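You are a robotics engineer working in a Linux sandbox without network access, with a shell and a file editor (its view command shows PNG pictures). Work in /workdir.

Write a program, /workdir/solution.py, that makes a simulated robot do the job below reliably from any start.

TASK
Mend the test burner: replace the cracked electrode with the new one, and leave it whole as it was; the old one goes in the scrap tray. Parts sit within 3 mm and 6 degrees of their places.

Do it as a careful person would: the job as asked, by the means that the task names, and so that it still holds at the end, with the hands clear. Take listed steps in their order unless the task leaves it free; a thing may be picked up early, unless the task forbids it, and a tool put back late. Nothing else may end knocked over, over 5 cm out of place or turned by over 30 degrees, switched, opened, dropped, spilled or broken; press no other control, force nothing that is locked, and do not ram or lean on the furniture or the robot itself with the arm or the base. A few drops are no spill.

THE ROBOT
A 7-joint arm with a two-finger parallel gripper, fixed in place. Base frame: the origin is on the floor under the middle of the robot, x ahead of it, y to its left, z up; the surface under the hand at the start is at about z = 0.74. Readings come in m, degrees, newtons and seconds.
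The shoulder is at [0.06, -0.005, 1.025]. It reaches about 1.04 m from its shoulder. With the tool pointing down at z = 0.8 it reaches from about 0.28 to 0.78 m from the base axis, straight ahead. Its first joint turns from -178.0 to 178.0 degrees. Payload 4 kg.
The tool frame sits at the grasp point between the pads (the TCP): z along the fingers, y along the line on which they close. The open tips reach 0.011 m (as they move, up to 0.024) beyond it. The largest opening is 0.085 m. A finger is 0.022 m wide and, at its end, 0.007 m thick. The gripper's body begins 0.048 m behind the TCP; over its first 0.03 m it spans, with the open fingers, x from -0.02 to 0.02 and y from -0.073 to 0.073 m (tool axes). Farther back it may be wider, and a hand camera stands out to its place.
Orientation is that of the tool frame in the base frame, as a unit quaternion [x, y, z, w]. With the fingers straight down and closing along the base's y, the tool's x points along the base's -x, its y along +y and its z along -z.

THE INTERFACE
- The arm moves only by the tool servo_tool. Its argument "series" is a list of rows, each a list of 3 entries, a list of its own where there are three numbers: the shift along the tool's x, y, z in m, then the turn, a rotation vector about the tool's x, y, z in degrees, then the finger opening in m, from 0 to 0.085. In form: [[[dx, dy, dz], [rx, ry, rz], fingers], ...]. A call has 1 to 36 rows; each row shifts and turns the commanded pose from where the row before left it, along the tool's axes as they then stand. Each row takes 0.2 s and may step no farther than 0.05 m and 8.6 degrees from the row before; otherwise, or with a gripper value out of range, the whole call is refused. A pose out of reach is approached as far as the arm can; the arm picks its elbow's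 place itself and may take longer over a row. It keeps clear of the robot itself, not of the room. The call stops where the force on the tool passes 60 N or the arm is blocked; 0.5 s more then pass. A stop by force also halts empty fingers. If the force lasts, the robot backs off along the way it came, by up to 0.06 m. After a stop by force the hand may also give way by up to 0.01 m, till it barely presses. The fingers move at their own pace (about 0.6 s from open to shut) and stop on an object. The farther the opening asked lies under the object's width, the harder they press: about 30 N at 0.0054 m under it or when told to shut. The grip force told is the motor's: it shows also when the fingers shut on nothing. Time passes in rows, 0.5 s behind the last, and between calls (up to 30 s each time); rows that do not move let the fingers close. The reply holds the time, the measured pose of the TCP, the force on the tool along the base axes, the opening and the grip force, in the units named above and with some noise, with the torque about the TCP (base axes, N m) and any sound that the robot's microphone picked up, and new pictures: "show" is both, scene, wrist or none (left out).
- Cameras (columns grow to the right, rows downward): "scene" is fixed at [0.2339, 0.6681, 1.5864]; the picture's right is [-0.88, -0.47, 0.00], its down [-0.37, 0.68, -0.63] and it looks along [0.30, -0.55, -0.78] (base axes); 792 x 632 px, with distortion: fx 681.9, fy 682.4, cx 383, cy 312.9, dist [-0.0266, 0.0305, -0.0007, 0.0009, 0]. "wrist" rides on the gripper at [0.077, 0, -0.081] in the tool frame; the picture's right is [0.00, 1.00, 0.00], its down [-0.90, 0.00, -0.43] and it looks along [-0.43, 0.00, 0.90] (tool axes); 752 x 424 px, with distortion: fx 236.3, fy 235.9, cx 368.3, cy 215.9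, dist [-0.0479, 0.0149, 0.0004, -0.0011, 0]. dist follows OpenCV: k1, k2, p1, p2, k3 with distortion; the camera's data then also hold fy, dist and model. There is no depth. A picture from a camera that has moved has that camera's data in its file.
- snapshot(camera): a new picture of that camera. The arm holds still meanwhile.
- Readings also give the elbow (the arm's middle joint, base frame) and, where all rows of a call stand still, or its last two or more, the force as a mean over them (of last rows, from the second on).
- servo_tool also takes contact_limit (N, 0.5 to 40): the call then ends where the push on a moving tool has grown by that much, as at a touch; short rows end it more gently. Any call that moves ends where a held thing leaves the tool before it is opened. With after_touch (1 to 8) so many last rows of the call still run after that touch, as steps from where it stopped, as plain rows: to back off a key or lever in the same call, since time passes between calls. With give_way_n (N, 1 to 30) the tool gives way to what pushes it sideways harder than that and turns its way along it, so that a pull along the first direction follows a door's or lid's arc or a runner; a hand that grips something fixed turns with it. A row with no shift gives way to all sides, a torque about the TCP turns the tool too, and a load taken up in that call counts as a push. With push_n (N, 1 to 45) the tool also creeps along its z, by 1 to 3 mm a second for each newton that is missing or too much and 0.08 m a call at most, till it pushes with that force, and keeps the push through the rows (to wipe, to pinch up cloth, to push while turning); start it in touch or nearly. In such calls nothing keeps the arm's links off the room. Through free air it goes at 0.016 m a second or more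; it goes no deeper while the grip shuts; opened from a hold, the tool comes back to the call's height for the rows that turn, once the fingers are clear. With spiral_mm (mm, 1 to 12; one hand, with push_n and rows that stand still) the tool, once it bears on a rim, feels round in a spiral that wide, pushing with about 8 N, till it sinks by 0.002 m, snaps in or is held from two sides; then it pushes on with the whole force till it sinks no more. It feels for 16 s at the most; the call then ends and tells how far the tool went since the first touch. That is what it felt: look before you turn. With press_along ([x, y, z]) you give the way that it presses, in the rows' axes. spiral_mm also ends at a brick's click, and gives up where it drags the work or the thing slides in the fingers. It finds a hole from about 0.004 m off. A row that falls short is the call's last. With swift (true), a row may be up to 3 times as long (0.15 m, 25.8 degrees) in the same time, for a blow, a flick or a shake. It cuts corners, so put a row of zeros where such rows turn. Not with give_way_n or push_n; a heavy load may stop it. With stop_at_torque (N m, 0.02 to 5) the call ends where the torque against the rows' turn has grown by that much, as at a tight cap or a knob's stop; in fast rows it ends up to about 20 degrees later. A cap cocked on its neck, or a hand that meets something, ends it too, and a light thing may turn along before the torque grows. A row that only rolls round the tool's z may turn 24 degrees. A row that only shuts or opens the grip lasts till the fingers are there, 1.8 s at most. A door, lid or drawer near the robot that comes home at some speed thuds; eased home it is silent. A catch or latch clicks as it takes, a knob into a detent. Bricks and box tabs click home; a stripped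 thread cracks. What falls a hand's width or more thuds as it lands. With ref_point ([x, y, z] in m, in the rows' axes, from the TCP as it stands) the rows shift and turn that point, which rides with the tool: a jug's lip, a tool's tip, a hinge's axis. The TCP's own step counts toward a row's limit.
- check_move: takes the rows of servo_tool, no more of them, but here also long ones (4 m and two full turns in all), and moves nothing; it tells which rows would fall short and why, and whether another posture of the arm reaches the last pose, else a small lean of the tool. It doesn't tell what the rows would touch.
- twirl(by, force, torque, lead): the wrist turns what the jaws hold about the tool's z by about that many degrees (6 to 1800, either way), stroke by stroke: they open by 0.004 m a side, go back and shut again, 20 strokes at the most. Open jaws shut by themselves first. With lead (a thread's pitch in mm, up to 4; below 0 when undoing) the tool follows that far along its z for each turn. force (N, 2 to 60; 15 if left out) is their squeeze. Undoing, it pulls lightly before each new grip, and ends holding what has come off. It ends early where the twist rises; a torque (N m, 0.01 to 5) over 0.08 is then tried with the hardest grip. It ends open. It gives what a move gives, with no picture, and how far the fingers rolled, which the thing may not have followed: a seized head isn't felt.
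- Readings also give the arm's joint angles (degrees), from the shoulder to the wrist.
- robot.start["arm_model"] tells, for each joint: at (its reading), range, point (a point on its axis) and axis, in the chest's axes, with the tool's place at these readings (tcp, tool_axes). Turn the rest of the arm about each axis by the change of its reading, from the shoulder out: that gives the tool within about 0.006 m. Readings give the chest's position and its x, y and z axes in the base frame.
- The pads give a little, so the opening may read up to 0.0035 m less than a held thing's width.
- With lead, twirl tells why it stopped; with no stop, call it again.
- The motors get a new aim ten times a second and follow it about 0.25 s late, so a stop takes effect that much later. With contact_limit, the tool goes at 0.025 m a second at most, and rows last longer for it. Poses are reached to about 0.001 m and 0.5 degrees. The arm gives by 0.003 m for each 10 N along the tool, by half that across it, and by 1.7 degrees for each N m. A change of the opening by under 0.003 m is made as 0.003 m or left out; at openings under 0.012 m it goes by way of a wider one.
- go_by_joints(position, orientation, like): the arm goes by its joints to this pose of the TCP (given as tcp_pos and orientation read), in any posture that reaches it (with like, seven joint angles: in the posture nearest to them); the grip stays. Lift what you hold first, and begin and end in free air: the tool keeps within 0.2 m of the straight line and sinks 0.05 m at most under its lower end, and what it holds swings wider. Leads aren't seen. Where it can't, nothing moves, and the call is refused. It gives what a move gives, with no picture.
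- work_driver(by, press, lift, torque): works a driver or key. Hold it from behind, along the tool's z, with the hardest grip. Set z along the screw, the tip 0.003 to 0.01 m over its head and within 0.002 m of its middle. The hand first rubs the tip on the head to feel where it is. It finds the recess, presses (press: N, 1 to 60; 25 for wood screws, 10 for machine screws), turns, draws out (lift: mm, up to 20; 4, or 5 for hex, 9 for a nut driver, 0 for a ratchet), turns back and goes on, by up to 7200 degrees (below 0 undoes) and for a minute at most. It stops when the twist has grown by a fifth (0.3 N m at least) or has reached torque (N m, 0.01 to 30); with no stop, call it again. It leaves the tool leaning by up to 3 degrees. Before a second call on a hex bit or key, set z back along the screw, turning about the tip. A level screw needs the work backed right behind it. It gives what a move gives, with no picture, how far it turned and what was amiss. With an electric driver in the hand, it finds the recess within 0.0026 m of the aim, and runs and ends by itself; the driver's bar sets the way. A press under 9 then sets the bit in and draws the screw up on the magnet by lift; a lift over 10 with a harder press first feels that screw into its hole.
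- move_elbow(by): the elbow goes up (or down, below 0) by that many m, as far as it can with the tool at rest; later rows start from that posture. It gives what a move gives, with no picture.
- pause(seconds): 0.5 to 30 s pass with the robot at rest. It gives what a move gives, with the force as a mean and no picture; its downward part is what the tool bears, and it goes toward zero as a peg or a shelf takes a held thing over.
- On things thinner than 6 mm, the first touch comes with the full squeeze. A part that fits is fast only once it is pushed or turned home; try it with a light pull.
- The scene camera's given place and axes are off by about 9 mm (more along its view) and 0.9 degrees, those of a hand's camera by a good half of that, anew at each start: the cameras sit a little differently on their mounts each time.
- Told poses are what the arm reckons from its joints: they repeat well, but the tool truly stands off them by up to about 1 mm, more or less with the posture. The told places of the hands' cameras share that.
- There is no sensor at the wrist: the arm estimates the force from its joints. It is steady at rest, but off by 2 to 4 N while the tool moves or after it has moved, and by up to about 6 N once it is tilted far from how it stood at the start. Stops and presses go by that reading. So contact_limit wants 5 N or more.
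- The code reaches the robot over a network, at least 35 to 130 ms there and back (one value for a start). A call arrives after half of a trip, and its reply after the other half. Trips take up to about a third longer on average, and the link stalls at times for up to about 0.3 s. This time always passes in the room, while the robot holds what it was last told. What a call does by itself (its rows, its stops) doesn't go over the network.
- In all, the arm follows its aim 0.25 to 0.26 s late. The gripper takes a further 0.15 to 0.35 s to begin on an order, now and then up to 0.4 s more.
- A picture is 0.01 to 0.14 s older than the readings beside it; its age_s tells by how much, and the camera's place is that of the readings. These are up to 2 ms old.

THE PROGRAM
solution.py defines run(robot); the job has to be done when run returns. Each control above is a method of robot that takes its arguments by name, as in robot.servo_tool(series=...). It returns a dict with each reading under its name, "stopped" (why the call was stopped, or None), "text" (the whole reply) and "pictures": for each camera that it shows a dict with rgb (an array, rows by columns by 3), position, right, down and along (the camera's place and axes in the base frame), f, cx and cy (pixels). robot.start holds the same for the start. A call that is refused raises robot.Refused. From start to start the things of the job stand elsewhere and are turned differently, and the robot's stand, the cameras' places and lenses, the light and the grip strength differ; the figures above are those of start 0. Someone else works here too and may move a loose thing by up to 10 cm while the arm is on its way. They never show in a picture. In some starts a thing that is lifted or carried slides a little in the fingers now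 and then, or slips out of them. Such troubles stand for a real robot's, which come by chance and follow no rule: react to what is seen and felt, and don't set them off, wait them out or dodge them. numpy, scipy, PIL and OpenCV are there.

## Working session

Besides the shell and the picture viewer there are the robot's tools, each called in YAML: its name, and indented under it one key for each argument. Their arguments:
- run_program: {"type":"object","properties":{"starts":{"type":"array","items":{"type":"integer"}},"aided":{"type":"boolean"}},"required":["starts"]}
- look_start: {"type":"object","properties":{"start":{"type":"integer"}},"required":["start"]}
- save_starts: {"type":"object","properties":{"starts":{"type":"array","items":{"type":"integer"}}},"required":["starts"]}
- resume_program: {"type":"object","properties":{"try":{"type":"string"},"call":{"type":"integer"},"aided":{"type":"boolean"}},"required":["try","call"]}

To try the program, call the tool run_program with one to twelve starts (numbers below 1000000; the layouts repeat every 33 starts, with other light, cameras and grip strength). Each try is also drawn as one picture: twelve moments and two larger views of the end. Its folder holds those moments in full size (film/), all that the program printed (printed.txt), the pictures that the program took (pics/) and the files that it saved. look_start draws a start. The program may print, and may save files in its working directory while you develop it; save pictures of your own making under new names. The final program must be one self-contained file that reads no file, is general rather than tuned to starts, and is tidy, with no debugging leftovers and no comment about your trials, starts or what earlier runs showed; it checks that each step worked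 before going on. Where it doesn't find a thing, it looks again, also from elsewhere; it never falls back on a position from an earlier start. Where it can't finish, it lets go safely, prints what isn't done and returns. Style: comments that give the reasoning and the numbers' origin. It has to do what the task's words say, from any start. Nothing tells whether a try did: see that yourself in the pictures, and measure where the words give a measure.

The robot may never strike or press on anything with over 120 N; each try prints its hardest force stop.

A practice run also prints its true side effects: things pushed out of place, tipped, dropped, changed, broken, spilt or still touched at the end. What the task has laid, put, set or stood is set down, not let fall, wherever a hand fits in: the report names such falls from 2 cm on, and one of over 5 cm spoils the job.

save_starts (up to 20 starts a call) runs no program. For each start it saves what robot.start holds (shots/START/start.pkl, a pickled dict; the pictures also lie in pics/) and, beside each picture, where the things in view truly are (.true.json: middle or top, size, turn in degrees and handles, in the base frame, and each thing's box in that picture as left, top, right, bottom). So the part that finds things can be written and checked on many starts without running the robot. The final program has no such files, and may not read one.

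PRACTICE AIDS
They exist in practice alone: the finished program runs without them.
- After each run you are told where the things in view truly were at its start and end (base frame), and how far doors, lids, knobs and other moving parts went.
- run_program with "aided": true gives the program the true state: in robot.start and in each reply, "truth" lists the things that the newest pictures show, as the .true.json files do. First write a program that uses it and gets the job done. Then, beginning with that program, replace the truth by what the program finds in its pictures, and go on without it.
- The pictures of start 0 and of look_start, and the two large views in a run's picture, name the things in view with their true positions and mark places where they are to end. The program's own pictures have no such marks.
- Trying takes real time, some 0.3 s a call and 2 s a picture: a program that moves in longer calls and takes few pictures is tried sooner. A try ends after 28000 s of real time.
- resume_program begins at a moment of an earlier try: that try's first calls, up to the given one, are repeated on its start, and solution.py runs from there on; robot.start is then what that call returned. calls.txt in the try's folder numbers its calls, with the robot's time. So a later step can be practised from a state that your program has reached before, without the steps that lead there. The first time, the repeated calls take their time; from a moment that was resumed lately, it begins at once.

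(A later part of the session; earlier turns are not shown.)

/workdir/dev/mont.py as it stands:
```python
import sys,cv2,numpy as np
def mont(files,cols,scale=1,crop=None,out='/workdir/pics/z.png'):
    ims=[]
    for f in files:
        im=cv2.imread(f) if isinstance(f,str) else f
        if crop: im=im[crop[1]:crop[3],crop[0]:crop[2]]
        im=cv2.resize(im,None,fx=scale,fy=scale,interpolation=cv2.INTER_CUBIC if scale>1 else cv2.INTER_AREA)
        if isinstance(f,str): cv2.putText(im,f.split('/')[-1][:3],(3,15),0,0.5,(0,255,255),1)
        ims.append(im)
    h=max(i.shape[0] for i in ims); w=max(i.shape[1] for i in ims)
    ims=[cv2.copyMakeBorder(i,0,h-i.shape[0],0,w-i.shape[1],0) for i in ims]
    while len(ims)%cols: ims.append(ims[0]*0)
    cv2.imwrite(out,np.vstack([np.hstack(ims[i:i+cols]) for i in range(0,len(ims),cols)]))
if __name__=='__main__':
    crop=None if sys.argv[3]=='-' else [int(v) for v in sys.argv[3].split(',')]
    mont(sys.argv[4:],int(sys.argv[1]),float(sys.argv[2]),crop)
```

```bash
cd /workdir && python3 dev/mont.py 3 0.66 - shots/{0,2,8,10,19,28}/pics/*scene.png; ls shots/0/pics; cat shots/8/pics/000_scene.true.json | head -c 3500
```

```text
000_scene.json
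000_scene.png
000_scene.true.json
000_wrist.json
000_wrist.png
000_wrist.true.json
{"time_s": 0.0, "things": [{"name": "new electrode", "centre": [0.656, -0.034, 0.767], "size": [0.015, 0.015, 0.039], "yaw": -37.0, "tilt": 0, "foot_top_z": [0.748, 0.787], "box": [513, 416, 524, 436]}, {"name": "flame crown", "centre": [0.62, 0.05, 0.789], "size": [0.075, 0.076, 0.034], "yaw": 180.0, "tilt": 0, "foot_top_z": [0.772, 0.806], "box": [434, 381, 486, 414]}, {"name": "enamel cap", "centre": [0.62, 0.05, 0.807], "size": [0.051, 0.051, 0.014], "yaw": -90.0, "tilt": 0, "foot_top_z": [0.8, 0.814], "box": [443, 375, 479, 399]}, {"name": "pan support", "centre": [0.62, 0.05, 0.801], "size": [0.103, 0.103, 0.061], "yaw": -90.0, "tilt": 0, "foot_top_z": [0.77, 0.831], "box": [412, 342, 510, 439]}, {"name": "cracked electrode", "centre": [0.589, 0.05, 0.792], "size": [0.015, 0.015, 0.039], "yaw": -90.0, "tilt": 0, "foot_top_z": [0.773, 0.812], "box": [439, 394, 449, 411]}, {"name": "scrap tray", "top": [0.67, 0.35, 0.746], "size": [0.132, 0.092], "yaw": -90.0}, {"name": "scrap tray", "centre": [0.67, 0.35, 0.757], "size": [0.16, 0.12, 0.035], "yaw": -90.0, "tilt": 0, "foot_top_z": [0.74, 0.775], "box": [297, 255, 411, 344]}]}
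```

View /workdir/pics/z.png

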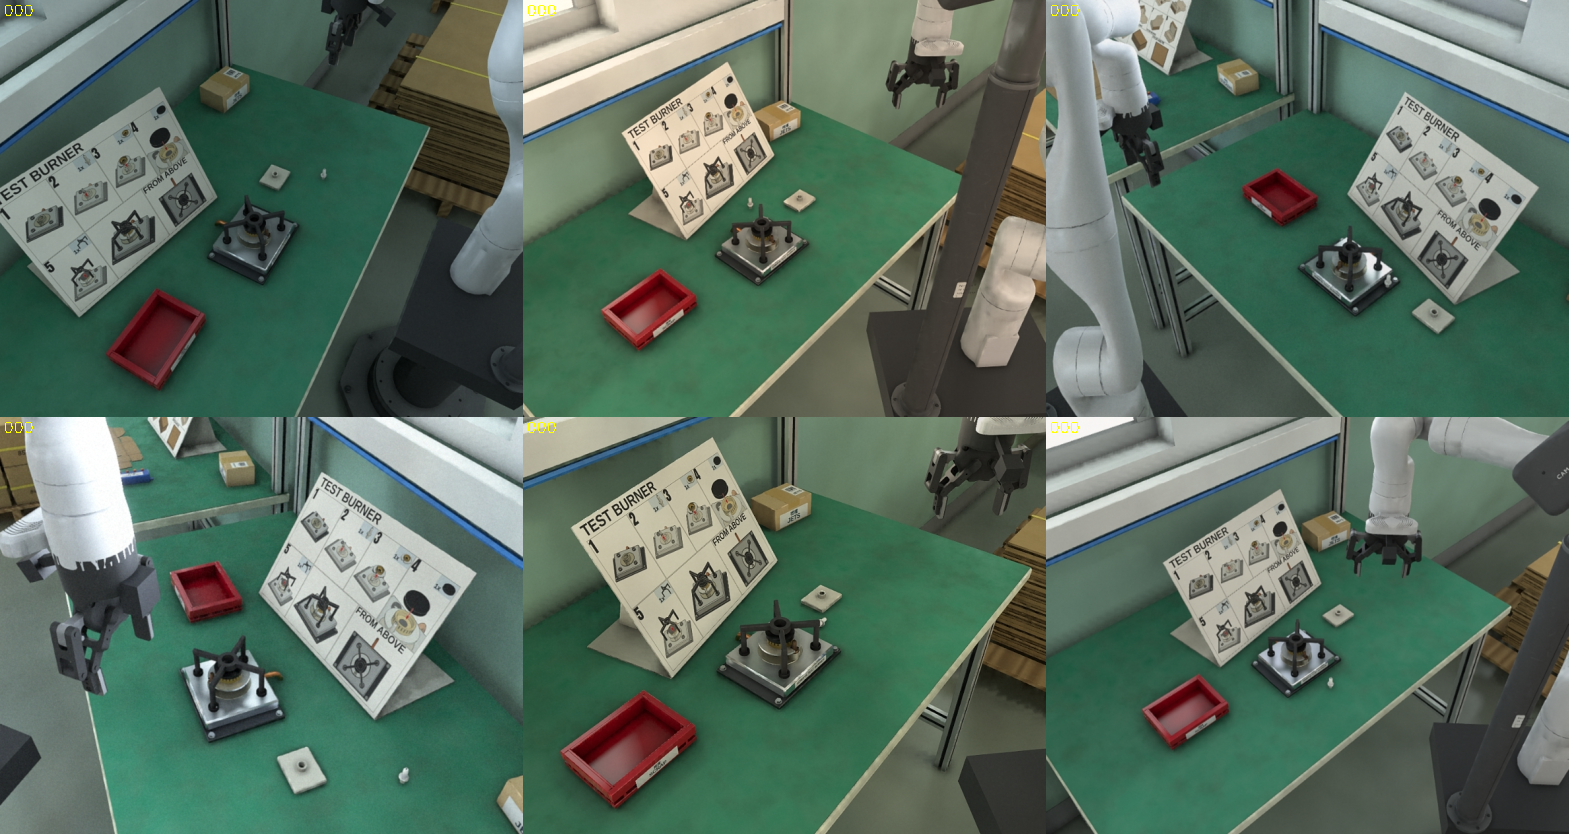

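```bash
cd /workdir && cat > dev/t0.py <<'E'
import pickle,sys,cv2,numpy as np
sys.path.insert(0,'dev'); from mont import mont
L=pickle.load(open('runs/009_start3/log.pkl','rb'))
print(len(L)); print([(i,l['tag'],l['held']) for i,l in enumerate(L)])
ix=[i for i,l in enumerate(L) if l['tag']=='over'][:8]
mont([L[i]['pictures']['wrist']['rgb'][...,::-1].copy() for i in ix],2,1)
for n in ('005_start0','007_start0','008_start0'):
    L=pickle.load(open(f'runs/{n}/log.pkl','rb')); print(n,[(i,l['tag']) for i,l in enumerate(L)])
print({k:v for k,v in L[0]['pictures']['wrist'].items() if k!='rgb'})
s=pickle.load(open('shots/0/start.pkl','rb')); print(s.keys()); print({k:v for k,v in s['pictures']['scene'].items() if k!='rgb'})
E
python3 dev/t0.py
```

```text
73
[(0, 'over', None), (1, 'pre', None), (2, 'shut', 'pan support'), (3, 'lift1', 'pan support'), (4, 'lift2', 'pan support'), (5, 'carry', 'pan support'), (6, 'low', 'pan support'), (7, 'down', 'pan support'), (8, 'open', 'pan support'), (9, 'over', None), (10, 'pre', None), (11, 'shut', 'enamel cap'), (12, 'lift1', 'enamel cap'), (13, 'lift2', 'enamel cap'), (14, 'carry', 'enamel cap'), (15, 'low', 'enamel cap'), (16, 'down', 'enamel cap'), (17, 'open', 'enamel cap'), (18, 'over', None), (19, 'pre', None), (20, 'shut', 'flame crown'), (21, 'lift1', 'flame crown'), (22, 'lift2', 'flame crown'), (23, 'carry', 'flame crown'), (24, 'low', 'flame crown'), (25, 'down', 'flame crown'), (26, 'open', 'flame crown'), (27, 'over', None), (28, 'pre', None), (29, 'shut', 'cracked electrode'), (30, 'lift1', 'cracked electrode'), (31, 'lift2', 'cracked electrode'), (32, 'carry', 'cracked electrode'), (33, 'low', 'cracked electrode'), (34, 'down', 'cracked electrode'), (35, 'open', 'cracked electrode'), (36, 'over', None), (37, 'pre', None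), (38, 'shut', 'new electrode'), (39, 'lift1', 'new electrode'), (40, 'lift2', 'new electrode'), (41, 'carry', 'new electrode'), (42, 'low', 'new electrode'), (43, 'down', 'new electrode'), (44, 'open', 'new electrode'), (45, 'over', None), (46, 'pre', None), (47, 'shut', 'flame crown'), (48, 'lift1', 'flame crown'), (49, 'lift2', 'flame crown'), (50, 'carry', 'flame crown'), (51, 'low', 'flame crown'), (52, 'down', 'flame crown'), (53, 'open', 'flame crown'), (54, 'over', None), (55, 'pre', None), (56, 'shut', 'enamel cap'), (57, 'lift1', 'enamel cap'), (58, 'lift2', 'enamel cap'), (59, 'carry', 'enamel cap'), (60, 'low', 'enamel cap'), (61, 'down', 'enamel cap'), (62, 'open', 'enamel cap'), (63, 'over', None), (64, 'pre', None), (65, 'shut', 'pan support'), (66, 'lift1', 'pan support'), (67, 'lift2', 'pan support'), (68, 'carry', 'pan support'), (69, 'low', 'pan support'), (70, 'down', 'pan support'), (71, 'open', 'pan support'), (72, '', None)]
005_start0 [(0, 'full90'), (1, 'full180'), (2, 'full270'), (3, 'full180'), (4, 'sup_at'), (5, 'sup_shut'), (6, 'sup_up'), (7, 'sup_over'), (8, 'supP90'), (9, 'supP135'), (10, 'cap180'), (11, 'cap270'), (12, 'cap180'), (13, 'cap90'), (14, 'cap20'), (15, 'cap_at'), (16, 'cap_shut'), (17, 'cap_up'), (18, 'cap_over'), (19, 'capP180'), (20, 'crown180'), (21, 'crown270'), (22, 'crown180'), (23, 'crown90'), (24, 'crown20'), (25, 'crown_at'), (26, 'crown_shut'), (27, 'crown_up'), (28, 'crown_over'), (29, 'crownP180'), (30, 'crownP90'), (31, 'el180'), (32, 'el270'), (33, 'el180'), (34, 'el90'), (35, 'el20'), (36, 'el_at'), (37, 'el_shut'), (38, 'el_up'), (39, 'el_up2')]
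007_start0 [(0, 'held_green'), (1, 'tray'), (2, 'tray'), (3, 'tray'), (4, 'tray'), (5, 'tray'), (6, 'bare'), (7, 'bare'), (8, 'bare'), (9, 'bare'), (10, 'bare'), (11, 'bare'), (12, 'bare'), (13, 'bare'), (14, 'bare'), (15, 'bare'), (16, 'bare'), (17, 'bare'), (18, 'supP'), (19, 'supP'), (20, 'supP'), (21, 'supP'), (22, 'supP'), (23, 'capP'), (24, 'capP'), (25, 'capP'), (26, 'capP'), (27, 'crownP'), (28, 'crownP'), (29, 'crownP'), (30, 'crownP'), (31, 'crownP'), (32, 'crownP'), (33, 'newP'), (34, 'newP'), (35, 'newP'), (36, 'newP'), (37, 'newP'), (38, 'newP'), (39, 'board'), (40, 'board'), (41, 'board'), (42, 'pads'), (43, 'pads'), (44, 'pads'), (45, 'pads'), (46, 'pads'), (47, 'pads')]
008_start0 [(0, 'crownP'), (1, 'crownP'), (2, 'crownP'), (3, 'crownP'), (4, 'crownP'), (5, 'crownP'), (6, 'newP'), (7, 'newP'), (8, 'newP'), (9, 'newP'), (10, 'newP'), (11, 'newP'), (12, 'new_at'), (13, 'new_shut'), (14, 'new_up'), (15, 'new_over'), (16, 'new_over2'), (17, 'new_in'), (18, 'new_in2')]
{'position': array([0.4838, 0.019 , 0.8912]), 'right': array([ 0.0012, -1.    ,  0.0026]), 'down': array([-0.9022,  0.    ,  0.4312]), 'along': array([-0.4312, -0.0029, -0.9022]), 'f': 236.3, 'cx': 368.3, 'cy': 215.9, 'fy': 235.9, 'dist': array([-0.0479,  0.0149,  0.0004, -0.0011,  0.    ]), 'model': 'radial', 'age_s': 0.097}
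dict_keys(['stopped', 'text', 'time', 'tcp_pos', 'orientation', 'force', 'ft_torque', 'finger_gap', 'finger_force', 'joint angles', 'elbow', 'chest position', 'chest axes', 'pictures', 'arm_model'])
{'position': array([0.2339, 0.6681, 1.5864]), 'right': array([-0.8811, -0.4729,  0.    ]), 'down': array([-0.3674,  0.6845, -0.6297]), 'along': array([ 0.2978, -0.5548, -0.7768]), 'f': 681.9, 'cx': 383.0, 'cy': 312.9, 'fy': 682.4, 'dist': array([-0.0266,  0.0305, -0.0007,  0.0009,  0.    ]), 'model': 'radial', 'age_s': 0.089}
```

View /workdir/pics/z.png

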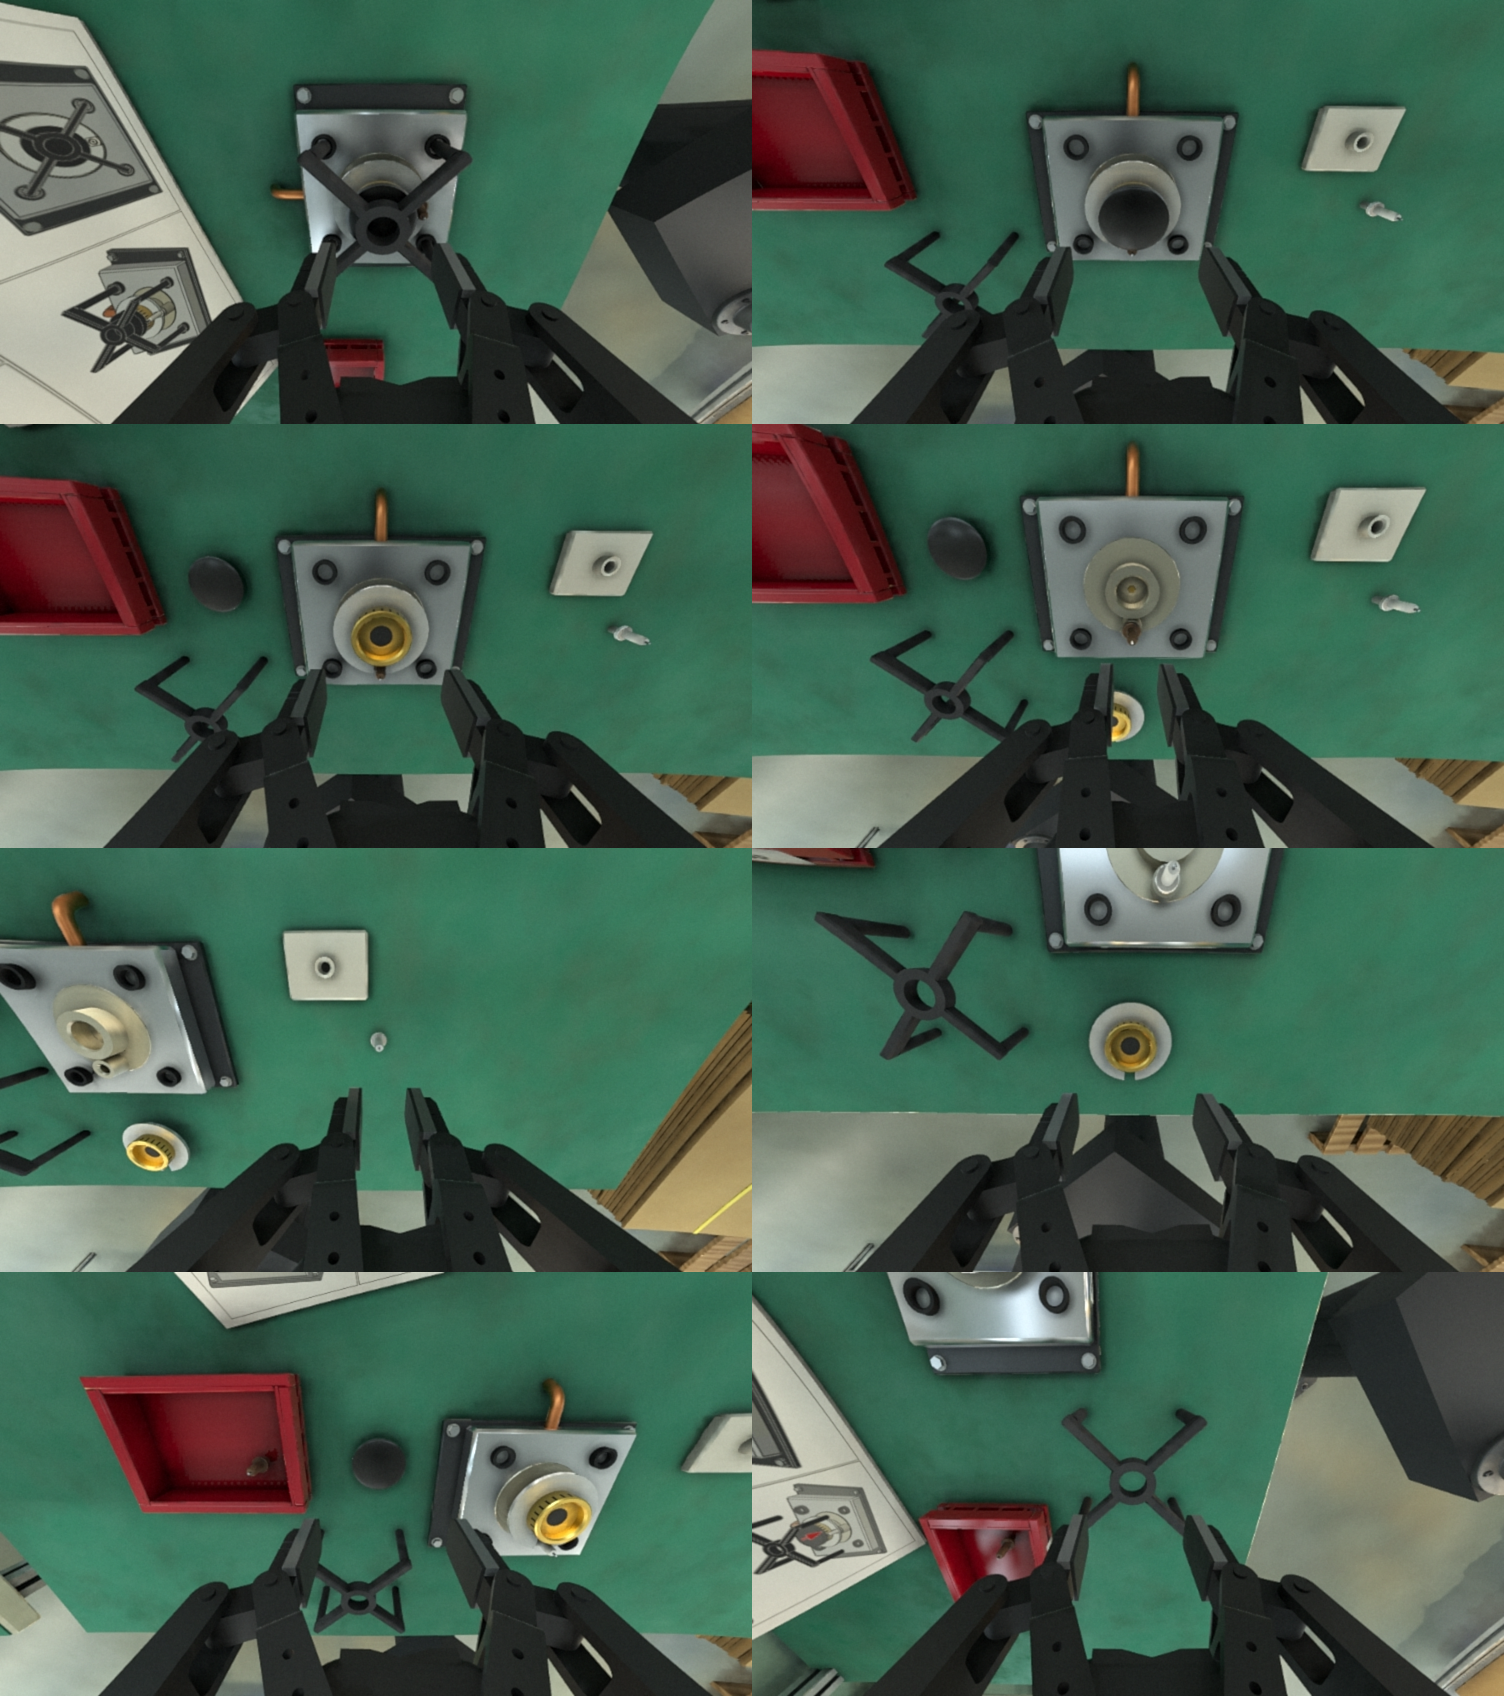

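```bash
cd /workdir && cat > dev/t1.py <<'E'
import pickle,sys,cv2,numpy as np
sys.path.insert(0,'dev'); from mont import mont
def ramp(v,a,b): return np.clip((v-a)/(b-a),0,1)
def classes(rgb):
    im=cv2.GaussianBlur(rgb.astype(np.float32),(0,0),0.6)
    r,g,b=im.transpose(2,0,1)
    m=(g-r>0.2*(g+r)+5)&(g>b)
    im=im*np.float32(np.array([59,119,94])/np.median(im[m],axis=0))
    r,g,b=im.transpose(2,0,1)
    green=(g-r)/(g+r+10); warm=(r-b)/(r+b+10)
    bench=ramp(green,0.13,0.23)*ramp(g-b,-3,3)
    red=ramp(-green,0.18,0.3)
    brass=ramp(warm,0.22,0.36)*(1-red)
    plain=(1-bench)*(1-red)*(1-brass)
    light=ramp(g,65,105)
    return im,dict(bench=bench,red=red,brass=brass,pale=plain*light,dark=plain*(1-light))
def paint(rgb):
    im,c=classes(rgb)
    C=dict(bench=(0,130,0),red=(0,0,255),brass=(0,200,255),pale=(255,255,255),dark=(90,0,0))
    return np.uint8(sum(c[k][...,None]*np.array(C[k]) for k in C).clip(0,255)), np.uint8(im[...,::-1].clip(0,255))
ims=[]
for s,i in ((4,18),(5,18),(16,36),(29,54),(32,45)):
    L=pickle.load(open(f'runs/009_start{s}/log.pkl','rb')); rgb=L[min(i,len(L)-1)]['pictures']['wrist']['rgb']
    a,b=paint(rgb); ims+=[b,a]
mont(ims,2,0.9)
ims=[]
for s in (1,6,9,12,14,17,21,24,26,30,31,7):
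    rgb=pickle.load(open(f'shots/{s}/start.pkl','rb'))['pictures']['scene']['rgb']; ims.append(paint(rgb)[0])
mont(ims,4,0.55,out='pics/z2.png')
E
python3 dev/t1.py
```

```text
(no output)
```

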